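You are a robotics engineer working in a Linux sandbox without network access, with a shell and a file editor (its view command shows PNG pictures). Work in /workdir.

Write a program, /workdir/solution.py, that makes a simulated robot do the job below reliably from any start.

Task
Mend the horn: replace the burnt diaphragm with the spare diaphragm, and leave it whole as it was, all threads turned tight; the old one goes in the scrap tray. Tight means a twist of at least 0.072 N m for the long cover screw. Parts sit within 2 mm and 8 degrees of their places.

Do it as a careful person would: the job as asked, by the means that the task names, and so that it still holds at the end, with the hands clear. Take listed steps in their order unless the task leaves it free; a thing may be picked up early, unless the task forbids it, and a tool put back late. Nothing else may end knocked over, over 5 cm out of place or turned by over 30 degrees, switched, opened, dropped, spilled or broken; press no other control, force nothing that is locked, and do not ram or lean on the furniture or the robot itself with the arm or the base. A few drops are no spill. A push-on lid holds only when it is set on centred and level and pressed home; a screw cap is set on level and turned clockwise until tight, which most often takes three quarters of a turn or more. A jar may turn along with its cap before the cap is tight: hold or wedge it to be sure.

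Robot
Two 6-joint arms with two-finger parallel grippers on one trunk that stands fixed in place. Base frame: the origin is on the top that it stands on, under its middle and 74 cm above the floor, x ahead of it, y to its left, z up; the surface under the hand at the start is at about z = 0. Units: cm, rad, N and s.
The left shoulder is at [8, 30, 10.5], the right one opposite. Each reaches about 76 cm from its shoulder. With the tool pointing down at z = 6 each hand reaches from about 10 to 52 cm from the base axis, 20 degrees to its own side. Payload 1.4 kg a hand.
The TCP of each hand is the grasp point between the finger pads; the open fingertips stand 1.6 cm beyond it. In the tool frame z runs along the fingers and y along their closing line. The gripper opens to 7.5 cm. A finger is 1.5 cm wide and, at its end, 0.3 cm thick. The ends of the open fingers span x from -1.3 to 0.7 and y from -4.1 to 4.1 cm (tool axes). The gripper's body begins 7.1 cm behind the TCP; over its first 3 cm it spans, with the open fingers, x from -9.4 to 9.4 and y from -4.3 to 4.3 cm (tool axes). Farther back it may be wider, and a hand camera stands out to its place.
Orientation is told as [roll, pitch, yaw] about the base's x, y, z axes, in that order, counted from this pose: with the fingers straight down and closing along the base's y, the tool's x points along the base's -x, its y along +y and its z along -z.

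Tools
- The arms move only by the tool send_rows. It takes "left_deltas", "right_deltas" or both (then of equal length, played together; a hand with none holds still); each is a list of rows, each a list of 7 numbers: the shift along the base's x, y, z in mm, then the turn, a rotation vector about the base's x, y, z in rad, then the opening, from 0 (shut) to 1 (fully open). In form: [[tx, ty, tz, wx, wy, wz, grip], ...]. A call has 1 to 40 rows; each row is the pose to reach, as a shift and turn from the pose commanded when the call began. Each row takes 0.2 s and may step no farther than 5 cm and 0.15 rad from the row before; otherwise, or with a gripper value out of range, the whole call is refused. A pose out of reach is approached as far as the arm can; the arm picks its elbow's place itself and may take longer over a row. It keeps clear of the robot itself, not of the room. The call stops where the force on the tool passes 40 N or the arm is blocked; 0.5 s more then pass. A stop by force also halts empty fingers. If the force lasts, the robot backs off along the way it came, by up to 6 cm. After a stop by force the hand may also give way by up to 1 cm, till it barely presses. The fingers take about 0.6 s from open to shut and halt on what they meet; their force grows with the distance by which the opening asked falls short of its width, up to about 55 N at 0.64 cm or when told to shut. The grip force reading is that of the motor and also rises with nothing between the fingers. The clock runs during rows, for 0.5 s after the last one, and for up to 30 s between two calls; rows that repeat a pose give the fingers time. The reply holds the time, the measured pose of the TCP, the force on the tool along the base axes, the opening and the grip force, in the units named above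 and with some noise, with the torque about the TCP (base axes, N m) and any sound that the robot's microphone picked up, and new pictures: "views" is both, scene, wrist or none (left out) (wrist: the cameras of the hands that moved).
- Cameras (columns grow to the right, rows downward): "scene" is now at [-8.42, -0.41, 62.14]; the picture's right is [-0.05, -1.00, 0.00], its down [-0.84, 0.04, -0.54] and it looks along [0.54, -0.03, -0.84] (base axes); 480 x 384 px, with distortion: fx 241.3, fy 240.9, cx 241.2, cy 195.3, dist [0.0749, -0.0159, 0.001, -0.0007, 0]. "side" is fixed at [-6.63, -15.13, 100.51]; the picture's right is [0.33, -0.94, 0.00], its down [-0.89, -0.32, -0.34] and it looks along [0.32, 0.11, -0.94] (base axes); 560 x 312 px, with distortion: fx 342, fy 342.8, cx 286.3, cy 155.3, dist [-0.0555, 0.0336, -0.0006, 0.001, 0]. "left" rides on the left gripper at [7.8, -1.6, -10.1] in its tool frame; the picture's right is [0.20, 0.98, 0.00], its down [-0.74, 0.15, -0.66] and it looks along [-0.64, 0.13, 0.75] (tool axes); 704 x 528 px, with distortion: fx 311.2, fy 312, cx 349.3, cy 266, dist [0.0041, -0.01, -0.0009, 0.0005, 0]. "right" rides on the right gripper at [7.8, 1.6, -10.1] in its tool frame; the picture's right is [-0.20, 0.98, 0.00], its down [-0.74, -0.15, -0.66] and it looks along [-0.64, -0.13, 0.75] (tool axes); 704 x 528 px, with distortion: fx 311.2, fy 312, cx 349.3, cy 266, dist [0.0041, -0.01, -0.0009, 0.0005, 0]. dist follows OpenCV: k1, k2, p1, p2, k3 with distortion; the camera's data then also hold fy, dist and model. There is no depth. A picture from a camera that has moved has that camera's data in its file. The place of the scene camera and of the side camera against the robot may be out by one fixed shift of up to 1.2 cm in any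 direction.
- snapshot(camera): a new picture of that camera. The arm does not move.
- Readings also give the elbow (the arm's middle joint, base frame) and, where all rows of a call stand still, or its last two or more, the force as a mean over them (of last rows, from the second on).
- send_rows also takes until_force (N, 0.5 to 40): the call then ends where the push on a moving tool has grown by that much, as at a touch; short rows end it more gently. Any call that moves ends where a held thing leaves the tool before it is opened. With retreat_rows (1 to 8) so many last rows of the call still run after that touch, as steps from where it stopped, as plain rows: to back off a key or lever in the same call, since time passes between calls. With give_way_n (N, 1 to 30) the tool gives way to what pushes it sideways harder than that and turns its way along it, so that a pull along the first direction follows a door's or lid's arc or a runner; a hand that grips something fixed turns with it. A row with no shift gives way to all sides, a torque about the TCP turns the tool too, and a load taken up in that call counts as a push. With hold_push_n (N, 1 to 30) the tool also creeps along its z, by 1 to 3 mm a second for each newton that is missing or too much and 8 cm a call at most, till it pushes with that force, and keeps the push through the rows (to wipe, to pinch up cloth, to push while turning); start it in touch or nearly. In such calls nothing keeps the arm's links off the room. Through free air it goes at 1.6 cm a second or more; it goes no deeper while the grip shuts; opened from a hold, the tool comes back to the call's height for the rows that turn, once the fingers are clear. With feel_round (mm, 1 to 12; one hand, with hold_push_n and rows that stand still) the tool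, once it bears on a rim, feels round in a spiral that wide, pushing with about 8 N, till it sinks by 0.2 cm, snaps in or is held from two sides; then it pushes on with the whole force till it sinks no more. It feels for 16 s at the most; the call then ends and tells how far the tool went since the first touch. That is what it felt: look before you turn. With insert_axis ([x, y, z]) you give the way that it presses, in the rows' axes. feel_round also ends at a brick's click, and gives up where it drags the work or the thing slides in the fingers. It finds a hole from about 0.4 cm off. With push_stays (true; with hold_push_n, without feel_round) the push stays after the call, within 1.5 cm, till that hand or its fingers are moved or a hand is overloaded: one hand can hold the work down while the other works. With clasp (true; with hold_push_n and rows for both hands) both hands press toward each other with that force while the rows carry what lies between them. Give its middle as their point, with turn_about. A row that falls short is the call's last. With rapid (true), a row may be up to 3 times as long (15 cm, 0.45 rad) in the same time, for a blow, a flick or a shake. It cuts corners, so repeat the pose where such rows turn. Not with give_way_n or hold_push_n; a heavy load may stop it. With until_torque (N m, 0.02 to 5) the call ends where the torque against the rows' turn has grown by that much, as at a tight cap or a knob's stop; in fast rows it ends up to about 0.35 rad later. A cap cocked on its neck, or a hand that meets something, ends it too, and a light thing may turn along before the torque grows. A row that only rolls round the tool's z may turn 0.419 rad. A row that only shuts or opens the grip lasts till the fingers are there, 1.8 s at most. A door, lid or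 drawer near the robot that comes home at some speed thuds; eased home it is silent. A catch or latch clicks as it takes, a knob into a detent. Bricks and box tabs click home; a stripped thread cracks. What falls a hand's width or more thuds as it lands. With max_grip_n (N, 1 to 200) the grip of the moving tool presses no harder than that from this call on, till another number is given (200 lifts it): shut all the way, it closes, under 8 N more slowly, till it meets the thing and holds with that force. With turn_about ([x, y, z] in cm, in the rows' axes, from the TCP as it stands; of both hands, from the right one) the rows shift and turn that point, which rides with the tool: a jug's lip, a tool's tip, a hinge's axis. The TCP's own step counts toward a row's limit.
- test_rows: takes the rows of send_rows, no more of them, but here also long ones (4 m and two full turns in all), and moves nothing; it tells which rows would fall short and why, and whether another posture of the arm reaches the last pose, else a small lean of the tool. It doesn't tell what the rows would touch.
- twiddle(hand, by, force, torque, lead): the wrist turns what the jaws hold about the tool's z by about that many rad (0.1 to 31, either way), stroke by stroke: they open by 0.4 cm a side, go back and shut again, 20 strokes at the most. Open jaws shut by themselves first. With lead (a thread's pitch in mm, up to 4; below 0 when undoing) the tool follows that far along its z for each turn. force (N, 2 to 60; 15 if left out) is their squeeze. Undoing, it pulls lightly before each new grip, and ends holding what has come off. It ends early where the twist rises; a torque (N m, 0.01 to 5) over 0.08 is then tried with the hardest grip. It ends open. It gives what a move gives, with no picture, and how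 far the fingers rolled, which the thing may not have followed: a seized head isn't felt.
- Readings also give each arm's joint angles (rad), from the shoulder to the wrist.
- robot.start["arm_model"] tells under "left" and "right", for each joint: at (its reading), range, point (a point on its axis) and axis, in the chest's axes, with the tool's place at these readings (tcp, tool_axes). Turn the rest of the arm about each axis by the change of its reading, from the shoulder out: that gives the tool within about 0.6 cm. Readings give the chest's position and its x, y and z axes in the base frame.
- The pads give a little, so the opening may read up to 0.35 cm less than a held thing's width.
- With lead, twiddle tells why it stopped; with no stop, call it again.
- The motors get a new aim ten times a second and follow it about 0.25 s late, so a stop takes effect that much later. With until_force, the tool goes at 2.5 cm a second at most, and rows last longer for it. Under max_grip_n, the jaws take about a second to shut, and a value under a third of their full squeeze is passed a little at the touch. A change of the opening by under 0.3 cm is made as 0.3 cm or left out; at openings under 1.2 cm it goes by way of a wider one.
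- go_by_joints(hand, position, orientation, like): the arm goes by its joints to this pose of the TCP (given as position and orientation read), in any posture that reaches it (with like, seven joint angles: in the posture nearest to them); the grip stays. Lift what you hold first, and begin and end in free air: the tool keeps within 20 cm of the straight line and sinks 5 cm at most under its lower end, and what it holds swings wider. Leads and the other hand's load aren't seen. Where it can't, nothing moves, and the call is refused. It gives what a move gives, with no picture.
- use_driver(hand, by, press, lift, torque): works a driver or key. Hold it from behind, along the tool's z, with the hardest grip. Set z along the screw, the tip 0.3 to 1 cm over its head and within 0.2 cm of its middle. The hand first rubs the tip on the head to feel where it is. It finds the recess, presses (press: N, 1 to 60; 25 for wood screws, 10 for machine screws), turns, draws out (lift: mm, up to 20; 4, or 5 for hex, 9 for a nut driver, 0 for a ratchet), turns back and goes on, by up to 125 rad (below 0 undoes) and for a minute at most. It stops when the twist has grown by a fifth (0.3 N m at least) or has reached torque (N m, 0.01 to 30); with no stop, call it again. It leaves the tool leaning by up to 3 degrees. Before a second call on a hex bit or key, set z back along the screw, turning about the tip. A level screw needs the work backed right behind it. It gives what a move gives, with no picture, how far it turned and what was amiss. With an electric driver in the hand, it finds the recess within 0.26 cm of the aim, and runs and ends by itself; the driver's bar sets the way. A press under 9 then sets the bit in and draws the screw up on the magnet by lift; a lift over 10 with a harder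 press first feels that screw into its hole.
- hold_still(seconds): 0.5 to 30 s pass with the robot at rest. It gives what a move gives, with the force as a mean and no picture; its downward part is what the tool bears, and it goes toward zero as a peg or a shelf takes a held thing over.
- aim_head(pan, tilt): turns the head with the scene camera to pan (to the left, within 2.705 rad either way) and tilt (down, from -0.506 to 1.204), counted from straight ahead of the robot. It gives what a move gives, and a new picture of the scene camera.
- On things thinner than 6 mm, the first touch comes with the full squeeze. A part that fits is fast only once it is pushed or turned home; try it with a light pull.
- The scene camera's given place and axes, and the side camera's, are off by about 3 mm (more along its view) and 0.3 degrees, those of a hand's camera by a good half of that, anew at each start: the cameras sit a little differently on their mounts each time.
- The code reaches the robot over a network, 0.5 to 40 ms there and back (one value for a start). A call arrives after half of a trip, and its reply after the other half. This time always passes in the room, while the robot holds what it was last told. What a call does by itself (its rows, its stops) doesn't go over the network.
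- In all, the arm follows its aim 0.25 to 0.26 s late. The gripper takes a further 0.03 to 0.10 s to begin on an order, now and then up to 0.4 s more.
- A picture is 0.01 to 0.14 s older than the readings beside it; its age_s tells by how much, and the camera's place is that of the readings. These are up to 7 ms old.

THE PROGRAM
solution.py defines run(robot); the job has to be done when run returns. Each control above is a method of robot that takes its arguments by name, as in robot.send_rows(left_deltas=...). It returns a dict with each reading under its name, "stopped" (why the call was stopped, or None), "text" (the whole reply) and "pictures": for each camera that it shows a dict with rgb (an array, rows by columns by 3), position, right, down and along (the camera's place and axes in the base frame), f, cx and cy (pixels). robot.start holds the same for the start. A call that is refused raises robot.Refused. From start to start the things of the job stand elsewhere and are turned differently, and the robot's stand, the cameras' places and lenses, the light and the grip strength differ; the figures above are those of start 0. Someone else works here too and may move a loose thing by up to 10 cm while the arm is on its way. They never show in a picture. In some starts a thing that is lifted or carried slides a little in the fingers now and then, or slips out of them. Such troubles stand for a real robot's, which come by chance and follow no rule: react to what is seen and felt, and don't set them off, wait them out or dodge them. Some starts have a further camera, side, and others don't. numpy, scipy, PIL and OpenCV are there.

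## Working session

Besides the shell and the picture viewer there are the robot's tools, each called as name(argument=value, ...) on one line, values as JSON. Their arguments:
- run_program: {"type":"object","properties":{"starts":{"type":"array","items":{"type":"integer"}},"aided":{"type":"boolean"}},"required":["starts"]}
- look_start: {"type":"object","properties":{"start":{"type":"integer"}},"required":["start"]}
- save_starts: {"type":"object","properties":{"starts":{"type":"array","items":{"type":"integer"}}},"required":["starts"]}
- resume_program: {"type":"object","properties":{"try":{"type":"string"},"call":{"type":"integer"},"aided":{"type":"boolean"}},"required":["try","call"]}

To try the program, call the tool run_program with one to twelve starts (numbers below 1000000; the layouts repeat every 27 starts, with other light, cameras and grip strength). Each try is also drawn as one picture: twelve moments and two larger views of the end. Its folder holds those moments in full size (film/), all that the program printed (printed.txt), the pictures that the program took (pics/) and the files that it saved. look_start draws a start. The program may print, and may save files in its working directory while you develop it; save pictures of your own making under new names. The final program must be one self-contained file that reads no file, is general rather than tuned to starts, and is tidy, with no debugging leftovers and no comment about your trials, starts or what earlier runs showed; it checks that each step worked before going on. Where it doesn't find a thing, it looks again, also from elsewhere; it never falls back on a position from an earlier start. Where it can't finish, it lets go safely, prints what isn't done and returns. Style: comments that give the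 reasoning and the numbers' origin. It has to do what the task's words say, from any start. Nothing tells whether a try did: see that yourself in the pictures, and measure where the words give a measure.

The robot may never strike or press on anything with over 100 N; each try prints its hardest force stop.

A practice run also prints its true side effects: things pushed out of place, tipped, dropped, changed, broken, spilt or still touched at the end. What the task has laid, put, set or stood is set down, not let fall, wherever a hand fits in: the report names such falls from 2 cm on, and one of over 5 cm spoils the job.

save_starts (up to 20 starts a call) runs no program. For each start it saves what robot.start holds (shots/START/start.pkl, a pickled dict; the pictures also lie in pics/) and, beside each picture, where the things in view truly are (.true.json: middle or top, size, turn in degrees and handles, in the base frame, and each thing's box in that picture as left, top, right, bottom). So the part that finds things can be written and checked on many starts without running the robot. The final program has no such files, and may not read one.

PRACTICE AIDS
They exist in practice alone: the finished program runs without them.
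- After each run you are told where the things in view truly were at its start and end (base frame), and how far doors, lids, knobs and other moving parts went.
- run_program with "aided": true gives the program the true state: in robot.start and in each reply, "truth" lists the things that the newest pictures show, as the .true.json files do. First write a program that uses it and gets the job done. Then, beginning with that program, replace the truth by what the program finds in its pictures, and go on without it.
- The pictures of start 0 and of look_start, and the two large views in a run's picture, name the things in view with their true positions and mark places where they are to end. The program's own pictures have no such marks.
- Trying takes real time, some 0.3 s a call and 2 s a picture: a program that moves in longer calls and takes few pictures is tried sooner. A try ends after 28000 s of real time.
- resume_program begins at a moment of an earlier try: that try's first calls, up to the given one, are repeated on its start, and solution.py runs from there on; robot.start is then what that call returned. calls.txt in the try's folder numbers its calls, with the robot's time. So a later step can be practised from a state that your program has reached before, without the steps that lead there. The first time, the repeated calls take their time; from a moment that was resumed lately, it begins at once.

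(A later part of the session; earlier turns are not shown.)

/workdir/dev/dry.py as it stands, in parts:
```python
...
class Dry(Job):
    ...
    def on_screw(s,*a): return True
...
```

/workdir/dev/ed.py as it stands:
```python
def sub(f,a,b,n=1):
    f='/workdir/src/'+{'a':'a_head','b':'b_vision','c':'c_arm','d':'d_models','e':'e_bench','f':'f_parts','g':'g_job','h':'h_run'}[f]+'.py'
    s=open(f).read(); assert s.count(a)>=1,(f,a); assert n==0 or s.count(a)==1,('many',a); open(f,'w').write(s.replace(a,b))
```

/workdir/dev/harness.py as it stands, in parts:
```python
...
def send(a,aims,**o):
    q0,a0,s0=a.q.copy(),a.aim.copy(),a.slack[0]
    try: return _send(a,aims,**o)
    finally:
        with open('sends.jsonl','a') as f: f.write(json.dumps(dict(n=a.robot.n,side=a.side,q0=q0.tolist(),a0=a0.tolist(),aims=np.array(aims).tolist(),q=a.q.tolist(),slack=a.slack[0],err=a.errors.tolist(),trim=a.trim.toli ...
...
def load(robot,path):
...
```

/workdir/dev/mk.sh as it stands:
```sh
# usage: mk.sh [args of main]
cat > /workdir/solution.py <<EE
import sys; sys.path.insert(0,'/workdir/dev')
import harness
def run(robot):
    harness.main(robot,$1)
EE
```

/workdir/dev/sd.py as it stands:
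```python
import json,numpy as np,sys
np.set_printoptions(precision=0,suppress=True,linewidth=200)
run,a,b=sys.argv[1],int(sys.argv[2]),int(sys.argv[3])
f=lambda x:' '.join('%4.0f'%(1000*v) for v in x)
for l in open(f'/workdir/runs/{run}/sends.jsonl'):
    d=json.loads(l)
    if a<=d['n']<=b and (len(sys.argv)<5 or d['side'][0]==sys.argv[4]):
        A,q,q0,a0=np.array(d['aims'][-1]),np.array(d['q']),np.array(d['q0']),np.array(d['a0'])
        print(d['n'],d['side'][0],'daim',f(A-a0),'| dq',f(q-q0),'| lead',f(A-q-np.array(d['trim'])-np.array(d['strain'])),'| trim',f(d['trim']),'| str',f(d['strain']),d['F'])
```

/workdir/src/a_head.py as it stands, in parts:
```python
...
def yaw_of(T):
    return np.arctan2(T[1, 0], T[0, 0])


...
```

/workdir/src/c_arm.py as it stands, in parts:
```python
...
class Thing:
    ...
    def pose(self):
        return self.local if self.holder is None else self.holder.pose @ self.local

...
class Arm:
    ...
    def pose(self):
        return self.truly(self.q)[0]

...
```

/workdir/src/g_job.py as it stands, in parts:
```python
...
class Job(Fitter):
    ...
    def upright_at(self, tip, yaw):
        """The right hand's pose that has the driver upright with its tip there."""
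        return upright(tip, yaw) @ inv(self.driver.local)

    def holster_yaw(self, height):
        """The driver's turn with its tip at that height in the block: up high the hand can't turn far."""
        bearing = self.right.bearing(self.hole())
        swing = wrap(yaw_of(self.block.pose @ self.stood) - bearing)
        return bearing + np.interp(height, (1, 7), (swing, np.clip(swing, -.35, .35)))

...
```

```bash
cd /workdir; grep -l "heard: click" runs/*/printed.txt runs/*/log.txt | head -20 | tr '\n' ' '; for r in $(grep -l "heard: click" runs/0[0-3]*/printed.txt runs/0[0-3]*/log.txt | head -12); do echo "== $r"; grep -B2 -A3 "heard: click" $r | grep -i " p \|^p \|horn\|press" | cut -c1-140 | head -8; done 2>&1 | head -70
```

```text
runs/022_start0/printed.txt runs/028_start0/printed.txt runs/029_start0/printed.txt runs/030_start0/printed.txt runs/032_start1/printed.txt runs/032_start2/printed.txt runs/032_start3/printed.txt runs/038_start4/log.txt runs/038_start5/log.txt runs/038_start6/log.txt runs/038_start7/log.txt runs/038_start9/log.txt runs/046_start13/log.txt runs/046_start15/log.txt runs/046_start18/log.txt runs/046_start23/log.txt runs/046_start32/log.txt runs/053_start11/log.txt runs/053_start15/log.txt runs/053_start32/log.txt == runs/022_start0/printed.txt
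== runs/028_start0/printed.txt
  p (14, 14) tip [ 40.87 -10.27  10.51] F [0.9, 1.6, 7.7] [0.24, -0.16, 0.04]
  p (14, 14) tip [ 40.86 -10.28  10.41] F [0.4, -0.1, 9.6] [-0.03, -0.01, 0.06]
  p (10, 7, 5, 5) tip [ 40.91 -10.38  10.4 ] F [1.3, 0.6, 3.1] [-0.06, 0.02, 0.14]
  .M 465 l horn 1.00/205 step [-1.9  2.5  0.2 -0.  -0.1 -5.5] sd [0.3 0.2 0.3 0.1 0.1 0.1] ERR [-9.2 -0.5 -0.5] mm yaw -0 tilt 0
  p (6, 6) tip [ 40.79 -10.33  10.47] F [-0.1, 0.7, 6.6] [-0.13, 0.19, 0.27]
  p (8, 8) tip [ 40.78 -10.29  10.4 ] F [0.8, 0.4, 3.5] [0.01, -0.09, 0.14]
  p (10, 10) tip [ 40.77 -10.3   10.41] F [0.1, -0.6, 6.6] [-0.06, 0.08, 0.26]
  p (12, 12) tip [ 40.73 -10.28  10.43] F [1.9, 0.0, 10.1] [-0.03, 0.02, 0.18]
== runs/029_start0/printed.txt
  p (17, 17) tip [ 34.59 -13.67  10.53] F [0.2, 1.4, 10.1] [0.1, -0.11, -0.01]
  p (17, 17) tip [ 34.61 -13.69  10.38] F [1.1, 1.6, 10.7] [0.13, 0.0, 0.13]
  p (17, 17) tip [ 34.59 -13.68  10.38] F [1.1, 0.8, 10.7] [0.0, -0.07, 0.09]
  File "/workdir/src/g_job.py", line 88, in press
== runs/030_start0/printed.txt
  p (17, 17) tip [ 34.66 -13.69  10.53] F [1.2, 1.2, 9.9] [0.19, -0.16, 0.01]
  p (17, 17) tip [ 34.65 -13.7   10.44] F [1.9, 1.1, 8.8] [0.22, -0.26, 0.01]
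  p (17, 17) tip [ 34.64 -13.68  10.43] F [1.5, 1.1, 9.1] [0.11, -0.23, 0.16]
  p (13, 10, 7, 5, 5) tip [ 34.87 -13.61  10.46] F [2.4, 2.3, 1.8] [0.0, -0.09, -0.02]
  .  432 l horn 0.98/205 step [-0. -0. -0.  0.  0. -0.] sd [0.2 0.3 0.3 0.2 0.1 0.1] ERR [-8.9 -0.7 -0.5] mm yaw -1 tilt 0
  p (17, 17) tip [ 40.87 -10.28  10.55] F [1.0, 0.3, 10.7] [0.09, -0.02, 0.03]
  p (17, 17) tip [ 40.85 -10.32  10.44] F [0.4, 0.9, 10.1] [0.15, -0.04, -0.01]
  p (17, 17) tip [ 40.79 -10.26  10.32] F [-1.7, -0.5, 8.1] [0.0, -0.13, 0.07]
== runs/032_start1/printed.txt
  p (17, 17) tip [30.4  -9.62 10.52] F [1.2, 1.8, 11.7] [0.12, 0.01, -0.01]
  p (17, 17) tip [30.38 -9.63 10.41] F [0.9, 1.8, 11.3] [0.17, -0.05, 0.0]
  p (17, 17) tip [30.4  -9.62 10.34] F [1.2, 2.4, 11.0] [0.13, -0.11, 0.12]
  p (13, 10, 7, 5, 5) tip [30.53 -9.68 10.38] F [-0.3, -0.1, 0.8] [0.02, 0.0, -0.01]
  .  426 l horn 0.99/206 step [-0. -0.  0. -0. -0. -0.] sd [0.2 0.3 0.3 0.2 0.1 0.1] ERR [ -0.5 -13.   -0.3] mm yaw -2 tilt 0
  p (17, 17) tip [36.75 -6.32 10.46] F [0.2, 1.3, 9.8] [0.14, -0.01, -0.04]
  p (17, 17) tip [36.73 -6.35 10.34] F [0.7, 0.4, 10.4] [0.19, -0.02, 0.03]
  p (17, 17) tip [36.71 -6.35 10.28] F [1.5, 1.2, 9.9] [0.17, -0.13, 0.07]
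== runs/032_start2/printed.txt
  p (17, 17) tip [ 35.39 -13.64  10.59] F [0.8, -0.5, 11.6] [-0.06, -0.07, 0.01]
  p (17, 17) tip [ 35.4  -13.64  10.45] F [0.8, 1.1, 11.2] [0.07, 0.0, 0.06]
  p (17, 17) tip [ 35.37 -13.67  10.4 ] F [1.4, 0.4, 9.8] [0.0, -0.08, 0.1]
  p (13, 10, 7, 5, 5) tip [ 35.61 -13.56  10.44] F [1.5, 0.5, 2.2] [-0.01, -0.08, 0.05]
  .  422 l horn 0.99/202 step [-0.1 -0.1 -0.  -0.  -0.  -0. ] sd [0.2 0.3 0.3 0.2 0.1 0.1] ERR [-0.3 -0.4 -0.5] mm yaw -1 tilt 0
  p (17, 17) tip [ 41.52 -10.19  10.47] F [1.5, 0.0, 10.9] [0.02, -0.11, 0.01]
  p (17, 17) tip [ 41.5  -10.21  10.28] F [0.5, 0.4, 11.3] [-0.16, 0.03, 0.02]
  p (17, 17) tip [ 41.51 -10.24  10.27] F [0.1, -0.4, 9.2] [0.02, -0.15, 0.13]
== runs/032_start3/printed.txt
  p (17, 17) tip [ 30.29 -19.53  10.49] F [1.2, 1.7, 10.5] [0.1, -0.13, 0.01]
  p (17, 17) tip [ 30.25 -19.56  10.43] F [0.5, -1.5, 11.7] [0.44, 0.19, 0.74]
  p (17, 17) tip [ 30.25 -19.56  10.42] F [1.8, 1.2, 9.4] [0.09, -0.16, 0.14]
  p (13, 10, 7, 5, 5) tip [ 30.42 -19.42  10.47] F [0.7, 0.3, -0.3] [-0.03, -0.13, -0.02]
  .  442 l horn 1.00/207 step [-0.1 -0.  -0.1 -0.   0.  -0. ] sd [0.2 0.3 0.3 0.2 0.1 0.1] ERR [-3.2 -9.4 -0.3] mm yaw -2 tilt 0
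  p (17, 17) tip [ 36.57 -16.14  10.44] F [2.0, 1.9, 9.8] [0.21, -0.23, -0.06]
  p (17, 17) tip [ 36.55 -16.13  10.32] F [2.4, 0.6, 8.4] [0.17, -0.25, 0.09]
  p (17, 17) tip [ 36.55 -16.16  10.28] F [1.4, 0.6, 8.7] [0.09, -0.11, 0.1]
== runs/038_start4/log.txt
  p (17, 17) tip [ 24.01 -17.61  10.4 ] F [2.0, 0.1, 9.4] [0.15, -0.12, 0.06]
  p (17, 17) tip [ 23.98 -17.61  10.36] F [2.9, 0.8, 9.7] [0.24, -0.19, 0.05]
  p (17, 17) tip [ 23.92 -17.63  10.33] F [2.6, 1.8, 12.5] [0.06, -0.02, 0.09]
  p (13, 10, 7, 5, 5) tip [ 24.32 -17.92  10.51] F [1.4, 0.3, 0.5] [-0.08, -0.18, 0.05]
  .  491 l horn 0.99/205 step [-0.3 -0.  -0.   0.  -0.1 -0.2] sd [0.3 0.3 0.3 0.1 0.1 0.1] ERR [-13.5   4.5  -0.3] mm yaw -0 tilt 0
  p (17, 17) tip [ 30.35 -14.11  10.3 ] F [1.4, 0.9, 11.7] [0.11, -0.08, 0.04]
  p (17, 17) tip [ 30.32 -14.09  10.19] F [2.8, 0.1, 10.1] [0.35, -0.12, 0.45]
  p (17, 17) tip [ 30.3  -14.12  10.18] F [2.0, 1.0, 11.1] [0.09, -0.3, 0.17]
== runs/038_start5/log.txt
  p (17, 17) tip [ 35.9  -13.66  10.52] F [1.6, 0.3, 9.1] [0.08, -0.16, 0.03]
  p (17, 17) tip [ 35.94 -13.68  10.42] F [1.6, -0.4, 9.8] [0.3, 0.14, 0.62]
  p (17, 17) tip [ 35.91 -13.67  10.42] F [0.5, 1.1, 9.5] [0.07, -0.18, 0.11]
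  p (13, 10, 7, 5, 5) tip [ 36.19 -13.42  10.4 ] F [-0.6, 0.9, -1.4] [0.05, -0.07, -0.02]
  .  628 l horn 0.98/215 step [-0.1 -0.   0.1  0.  -0.  -0. ] sd [0.3 0.2 0.3 0.1 0.1 0.1] ERR [ 5.3  1.8 -0.5] mm yaw 0 tilt 0
== runs/038_start6/log.txt
  p (17, 17) tip [ 36.55 -13.95  10.63] F [1.4, 0.9, 10.1] [-0.01, -0.13, 0.0]
  p (17, 17) tip [ 36.54 -13.96  10.54] F [2.1, 0.7, 10.2] [0.04, -0.13, 0.0]
  p (17, 17) tip [ 36.49 -13.96  10.5 ] F [1.7, -0.3, 10.8] [-0.07, -0.05, 0.14]
```

```bash
cd /workdir; python - <<'E'
import sys; sys.path.insert(0,'dev')
from harness import *
for f in sorted(glob.glob('runs/062_start42/fits/*_driver.pkl')):
    d=pickle.load(open(f,'rb')); t=[x for x in d['truth'] if x['name']=='electric cross screwdriver']
    n=int(os.path.basename(f)[:3])
    if t and (n<75 or n>495): print(n,t[0]['centre'],t[0]['yaw'],t[0].get('tilt'),'est %.0f'%np.degrees(yaw_of(d['cam']@d['fit'])))
E
sed -n '/=== STEP 12/,$p' runs/062_start42/log.txt | cut -c1-150
```

```text
50 [31.9, -34.9, 15.9] 12.0 2 est 12
52 [31.9, -34.9, 15.9] 12.0 2 est 12
54 [31.9, -34.9, 15.9] 12.0 2 est 12
59 [31.8, -34.9, 15.9] 13.0 2 est 12
64 [31.6, -34.7, 24.4] 9.0 1 est 8
69 [30.6, -8.6, 27.8] 42.0 1 est 41
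71 [30.6, -8.6, 27.8] 42.0 1 est 41
74 [30.5, -8.5, 27.0] 42.0 0 est 41
497 [30.8, -1.0, 25.7] 52.0 2 est 51
505 [32.3, -25.6, 15.8] -9.0 38 est -10
=== STEP 12 put the driver back call 501 t 829.8 real 1543
> inspect(tool block, right) #501 t830
 .  504 r tool block 0.98/65 step [-3.9  2.  -2.   0.1  0.9  0.3] sd [2.6 2.7 1.7 0.4 0.5 0.6] ERR [-7.  -5.7 -0. ] mm yaw -0 tilt 0
.  505 r driver 0.97/113 step [-0.1 -0.2  0.1 -0.1  0.  -0.1] sd [0.6 0.3 0.3 0.2 0.2 0.2] ERR [-3.8 -4.3  0.5] mm tilt [-0.4 -0.6]
= right.settle([ 31.24 -34.79  23.67], (0.10,0.10,0.25), 0.03, [13.45 -0.03  8.62]) True at [ 31.53 -34.87  23.65] w 4.16 F [0.7, -0.7, -2.6] calls 5
= right.dip(-2.08, [13.45 -0.03  8.62]) -0.00 at [ 32.57 -35.43  21.53] w 4.16 F [0.4, 0.8, -4.7] calls 2
= right.dip(-0.35, [13.45 -0.03  8.62]) -0.02 at [ 31.86 -35.12  16.62] w 4.16 F [-3.5, 1.6, -0.5] calls 3
= right.grip(7.50) None at [ 31.99 -35.19  16.68] w 7.48 F [0.2, -1.8, 1.1] calls 1
=== STEP 13 take the hands away call 521 t 863.6 real 1595
=== DONE call 523 t 868.4 real 1598
```

```bash
cd /workdir; python dev/sd.py 062_start42 512 523 r | cut -c1-150; cat > solution.py <<'E'
import sys; sys.path.insert(0,'/workdir/dev')
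from harness import *
def run(robot):
    job=load(robot,'/workdir/runs/062_start42/s12.pkl'); D={d['n']:d for d in map(json.loads,open('/workdir/runs/062_start42/sends.jsonl'))}; a=job.right; n0=513
    def look(tag):
        o=robot.snapshot(camera='right'); t=[x for x in o['truth'] if x['name']=='electric cross screwdriver']; s=[x for x in o['truth'] if 'shaft' in x['name']]
        print(tag,t and (t[0]['centre'],t[0]['yaw'],t[0].get('tilt')),s and (s[0]['pivot'],s[0]['axis']))
    a.aim=np.array(D[n0]['aims'][-1]); look(n0)
    for n in range(n0+1,524):
        if D[n]['side']=='right':
            a.opening=0 if D[n]['w']<5 else 1; a.send(list(np.array(D[n]['aims']))); look(n)
            if n==520:
                robot.hold_still(seconds=3); look('wait')
E
```

```text
512 r daim   -2   89   -7    2   -8   -3 | dq    0   78    2   -4    5   -4 | lead   -2    4   -2   -0   -4    3 | trim    0    5   -5   -0   -2   -3 
513 r daim    0    9   -1    8   -6    4 | dq    0   13   -2    1   -1   -2 | lead   -2    0   -1    5   -9    9 | trim    0    5   -5   -0   -2   -3 
514 r daim  -24 -115  152 -104  -32  -44 | dq  -21 -101  135  -87  -37  -32 | lead   -5  -13   16   -9   -4   -3 | trim    0    5   -5   -0   -2   -3 
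515 r daim   -9   -8   70  -50  -23  -21 | dq   -8  -14   74  -53  -14  -20 | lead   -7   -7   11   -6  -12   -4 | trim    1    5   -4   -1   -2   -2 
516 r daim   -7   23   51  -40  -18  -16 | dq   -7   13   49  -41  -20  -17 | lead   -7    3   13   -7   -7   -3 | trim    1    5   -4   -1   -3   -2 
517 r daim    4   18  -13    7    7    4 | dq    0    7   -1   -2    1    1 | lead   -2   13    1    1   -0   -1 | trim    1    5   -4   -0   -4   -1 
518 r daim    2    6    1    2   -1   -1 | dq    0    5   -2    0   -2    0 | lead    0   14    4    3    1   -2 | trim    1    5   -4   -0   -4   -1 
519 r daim   -2    3    2    0    2   -0 | dq    0    4   -3    3   -3   -1 | lead   -1   14    9    0    6   -1 | trim    1    5   -4   -0   -4   -1 
520 r daim    1   -4    6   43    9    1 | dq    0    3   -0   -4    1    1 | lead   -0   -3    0    4   -1   -1 | trim    1    5   -4   -0   -4   -1 
521 r daim -369  -98 -183  489 -242 -352 | dq -363  -88 -178  488 -236 -355 | lead   -6  -13   -4    5   -7    2 | trim    1    5   -4   -0   -4   -1 
523 r daim  832   64 -407  230  821  772 | dq  833   57 -409  229  814  774 | lead   -8   -5   -5    7   -0   -2 | trim    1    5   -2   -1   -4    0 
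```

resume_program(try="062_start42", call=513, aided=true)

```text
start 42: the program ran to its end; ended at 870 s after 21 calls; force stops 0; side effects: none; picture: runs/063_start42/film.png
truly, at the start (base frame, cm): spare diaphragm middle [37.9, -20.8, 0.8], turned -3.0 degrees; blue driver cover middle [33.2, -5.0, 9.8], turned -90.0 degrees; scrap top [33.8, 23.0, 0.4], turned -90.0 degrees; cross screwdriver middle [39.9, -33.6, 10.1], turned 7.0 degrees; scrap tray middle [33.8, 23.0, 1.5], turned -90.0 degrees; way bar (green end pushed in: it drives in; red: o middle [31.6, -34.3, 10.9], slid to -0.5 (shut -0.5, open 0.5); tool block middle [35.8, -34.2, 3.5], turned 7.0 degrees; electric cross screwdriver middle [31.9, -34.9, 15.9], turned 12.0 degrees; electric cross screwdriver shaft middle [31.6, -34.7, 5.5], turned to 0.1 degrees (shut 0.0, open 360.0); pink packing pad middle [23.3, -23.0, 0.4], turned -90.0 degrees; speaker horn middle [32.8, -5.0, 4.2], turned -90.0 degrees; leaflet middle [58.5, -14.3, 13.3], turned -87.0 degrees; spirit bottle middle [18.3, -33.0, 4.1], turned -91.0 degrees; screw block middle [21.8, 11.0, 1.3], turned -90.0 degrees
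truly, at the end (base frame, cm): spare diaphragm middle [32.7, -5.1, 8.6], turned -91.0 degrees; blue driver cover middle [33.1, -5.2, 9.8], turned -90.0 degrees; long cover screw middle [36.8, -5.2, 9.0], turned -112.0 degrees; burnt diaphragm middle [34.6, 22.5, 1.2], turned -43.0 degrees; scrap top [34.1, 22.9, 0.4], turned -90.0 degrees; electric cross screwdriver middle [31.9, -35.0, 15.9], turned 13.0 degrees; way bar (green end pushed in: it drives in; red: o middle [31.9, -35.4, 10.8], slid to 0.5 (shut -0.5, open 0.5); cross screwdriver middle [39.9, -33.6, 10.1], turned 7.0 degrees; electric cross screwdriver shaft middle [31.7, -34.8, 5.5], turned to 9871.7 degrees (shut 0.0, open 360.0); spirit bottle middle [18.3, -33.0, 4.1], turned -91.0 degrees; tool block middle [35.8, -34.2, 3.5], turned 7.0 degrees; pink packing pad middle [23.3, -23.0, 0.4], turned -90.0 degrees; scrap tray middle [34.1, 22.9, 1.5], turned -90.0 degrees; speaker horn middle [32.7, -5.1, 4.2], turned -91.0 degrees; screw block middle [21.8, 11.0, 1.3], turned -90.0 degrees; leaflet middle [58.5, -14.3, 13.3], turned -87.0 degrees
truly, parts that move: way bar (green end pushed in: it drives in; red: o slides from -5 (shut) to 5 (open) mm: -5 at the start, -5 to 5 on the way, 5 at the end; electric cross screwdriver shaft turns from 0 (shut) to 360 (open) degrees: 0.1 at the start, 0.1 to 15813.3 on the way, 9871.7 at the end
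513 ([32.5, -35.0, 20.7], 9.0, 4) ([31.5, -34.6, 5.4], [0.07, -0.02, 1.0])
514 ([31.6, -34.7, 19.3], 11.0, 0) ([31.6, -34.7, 4.0], [0.0, 0.0, 1.0])
515 ([31.6, -34.7, 17.5], 12.0, 0) ([31.5, -34.8, 2.2], [0.0, 0.01, 1.0])
516 ([31.7, -34.8, 15.9], 13.0, 1) ([31.5, -34.8, 0.6], [0.01, 0.0, 1.0])
517 ([31.7, -34.8, 15.9], 12.0, 1) ([31.5, -34.8, 0.6], [0.01, 0.0, 1.0])
518 ([31.8, -34.8, 15.9], 13.0, 1) ([31.5, -34.8, 0.6], [0.02, 0.0, 1.0])
519 ([31.8, -34.7, 15.9], 13.0, 1) ([31.6, -34.7, 0.6], [0.02, -0.01, 1.0])
520 ([31.9, -35.0, 15.9], 13.0, 2) ([31.6, -34.7, 0.6], [0.02, -0.02, 1.0])
wait ([31.9, -35.0, 15.9], 13.0, 2) ([31.6, -34.7, 0.6], [0.02, -0.02, 1.0])
521 ([31.9, -35.0, 15.9], 13.0, 2) ([31.6, -34.7, 0.6], [0.02, -0.02, 1.0])
523 ([31.9, -35.0, 15.9], 13.0, 2) ([31.6, -34.7, 0.6], [0.02, -0.02, 1.0])
```

```bash
cd /workdir/dev; cat > /tmp/e2.py <<'E'
from ed import sub
sub('g','''        for height in (4, 2.3, 1):
            arm.go(self.upright_at([*place, height], self.holster_yaw(height)), pace=.8)
        arm.dip(STAND[2] - .15 - driver.pose[2, 3], tip)
''','''        for height in (4, 2.5, 1.4):
            arm.go(self.upright_at([*place, height], self.holster_yaw(height)), pace=.8)
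        # A push on the tip starts the motor, so it is let go just short of the hole's bottom.
        arm.dip(STAND[2] + .2 - driver.pose[2, 3], tip)
''')
sub('g','np.interp(height, (1, 7)','np.interp(height, (1.4, 7)')
sub('g','self.on_screw(k, .3, TIGHT','self.on_screw(k, .25, TIGHT')
sub('h','''        except (GiveUp, robot.Refused) as trouble:''','''        except (GiveUp, robot.Refused, np.linalg.LinAlgError) as trouble:''')
E
PYTHONPATH=. python /tmp/e2.py; python dry.py 4; cd ..; bash dev/mk.sh ""
```

```text
4 5s rows 2101 [0 views r spare diaphragm] l:spare h-0.8 t0.6 sp1.0 >(31,38) >(32,27) >(17,-10) >(29,13) l:spare h-0.4 t0.6 sp2.0 l:ring h0.2 t0.6 sp2.0 l:cover h0.0 t0.6 sp4.3
```

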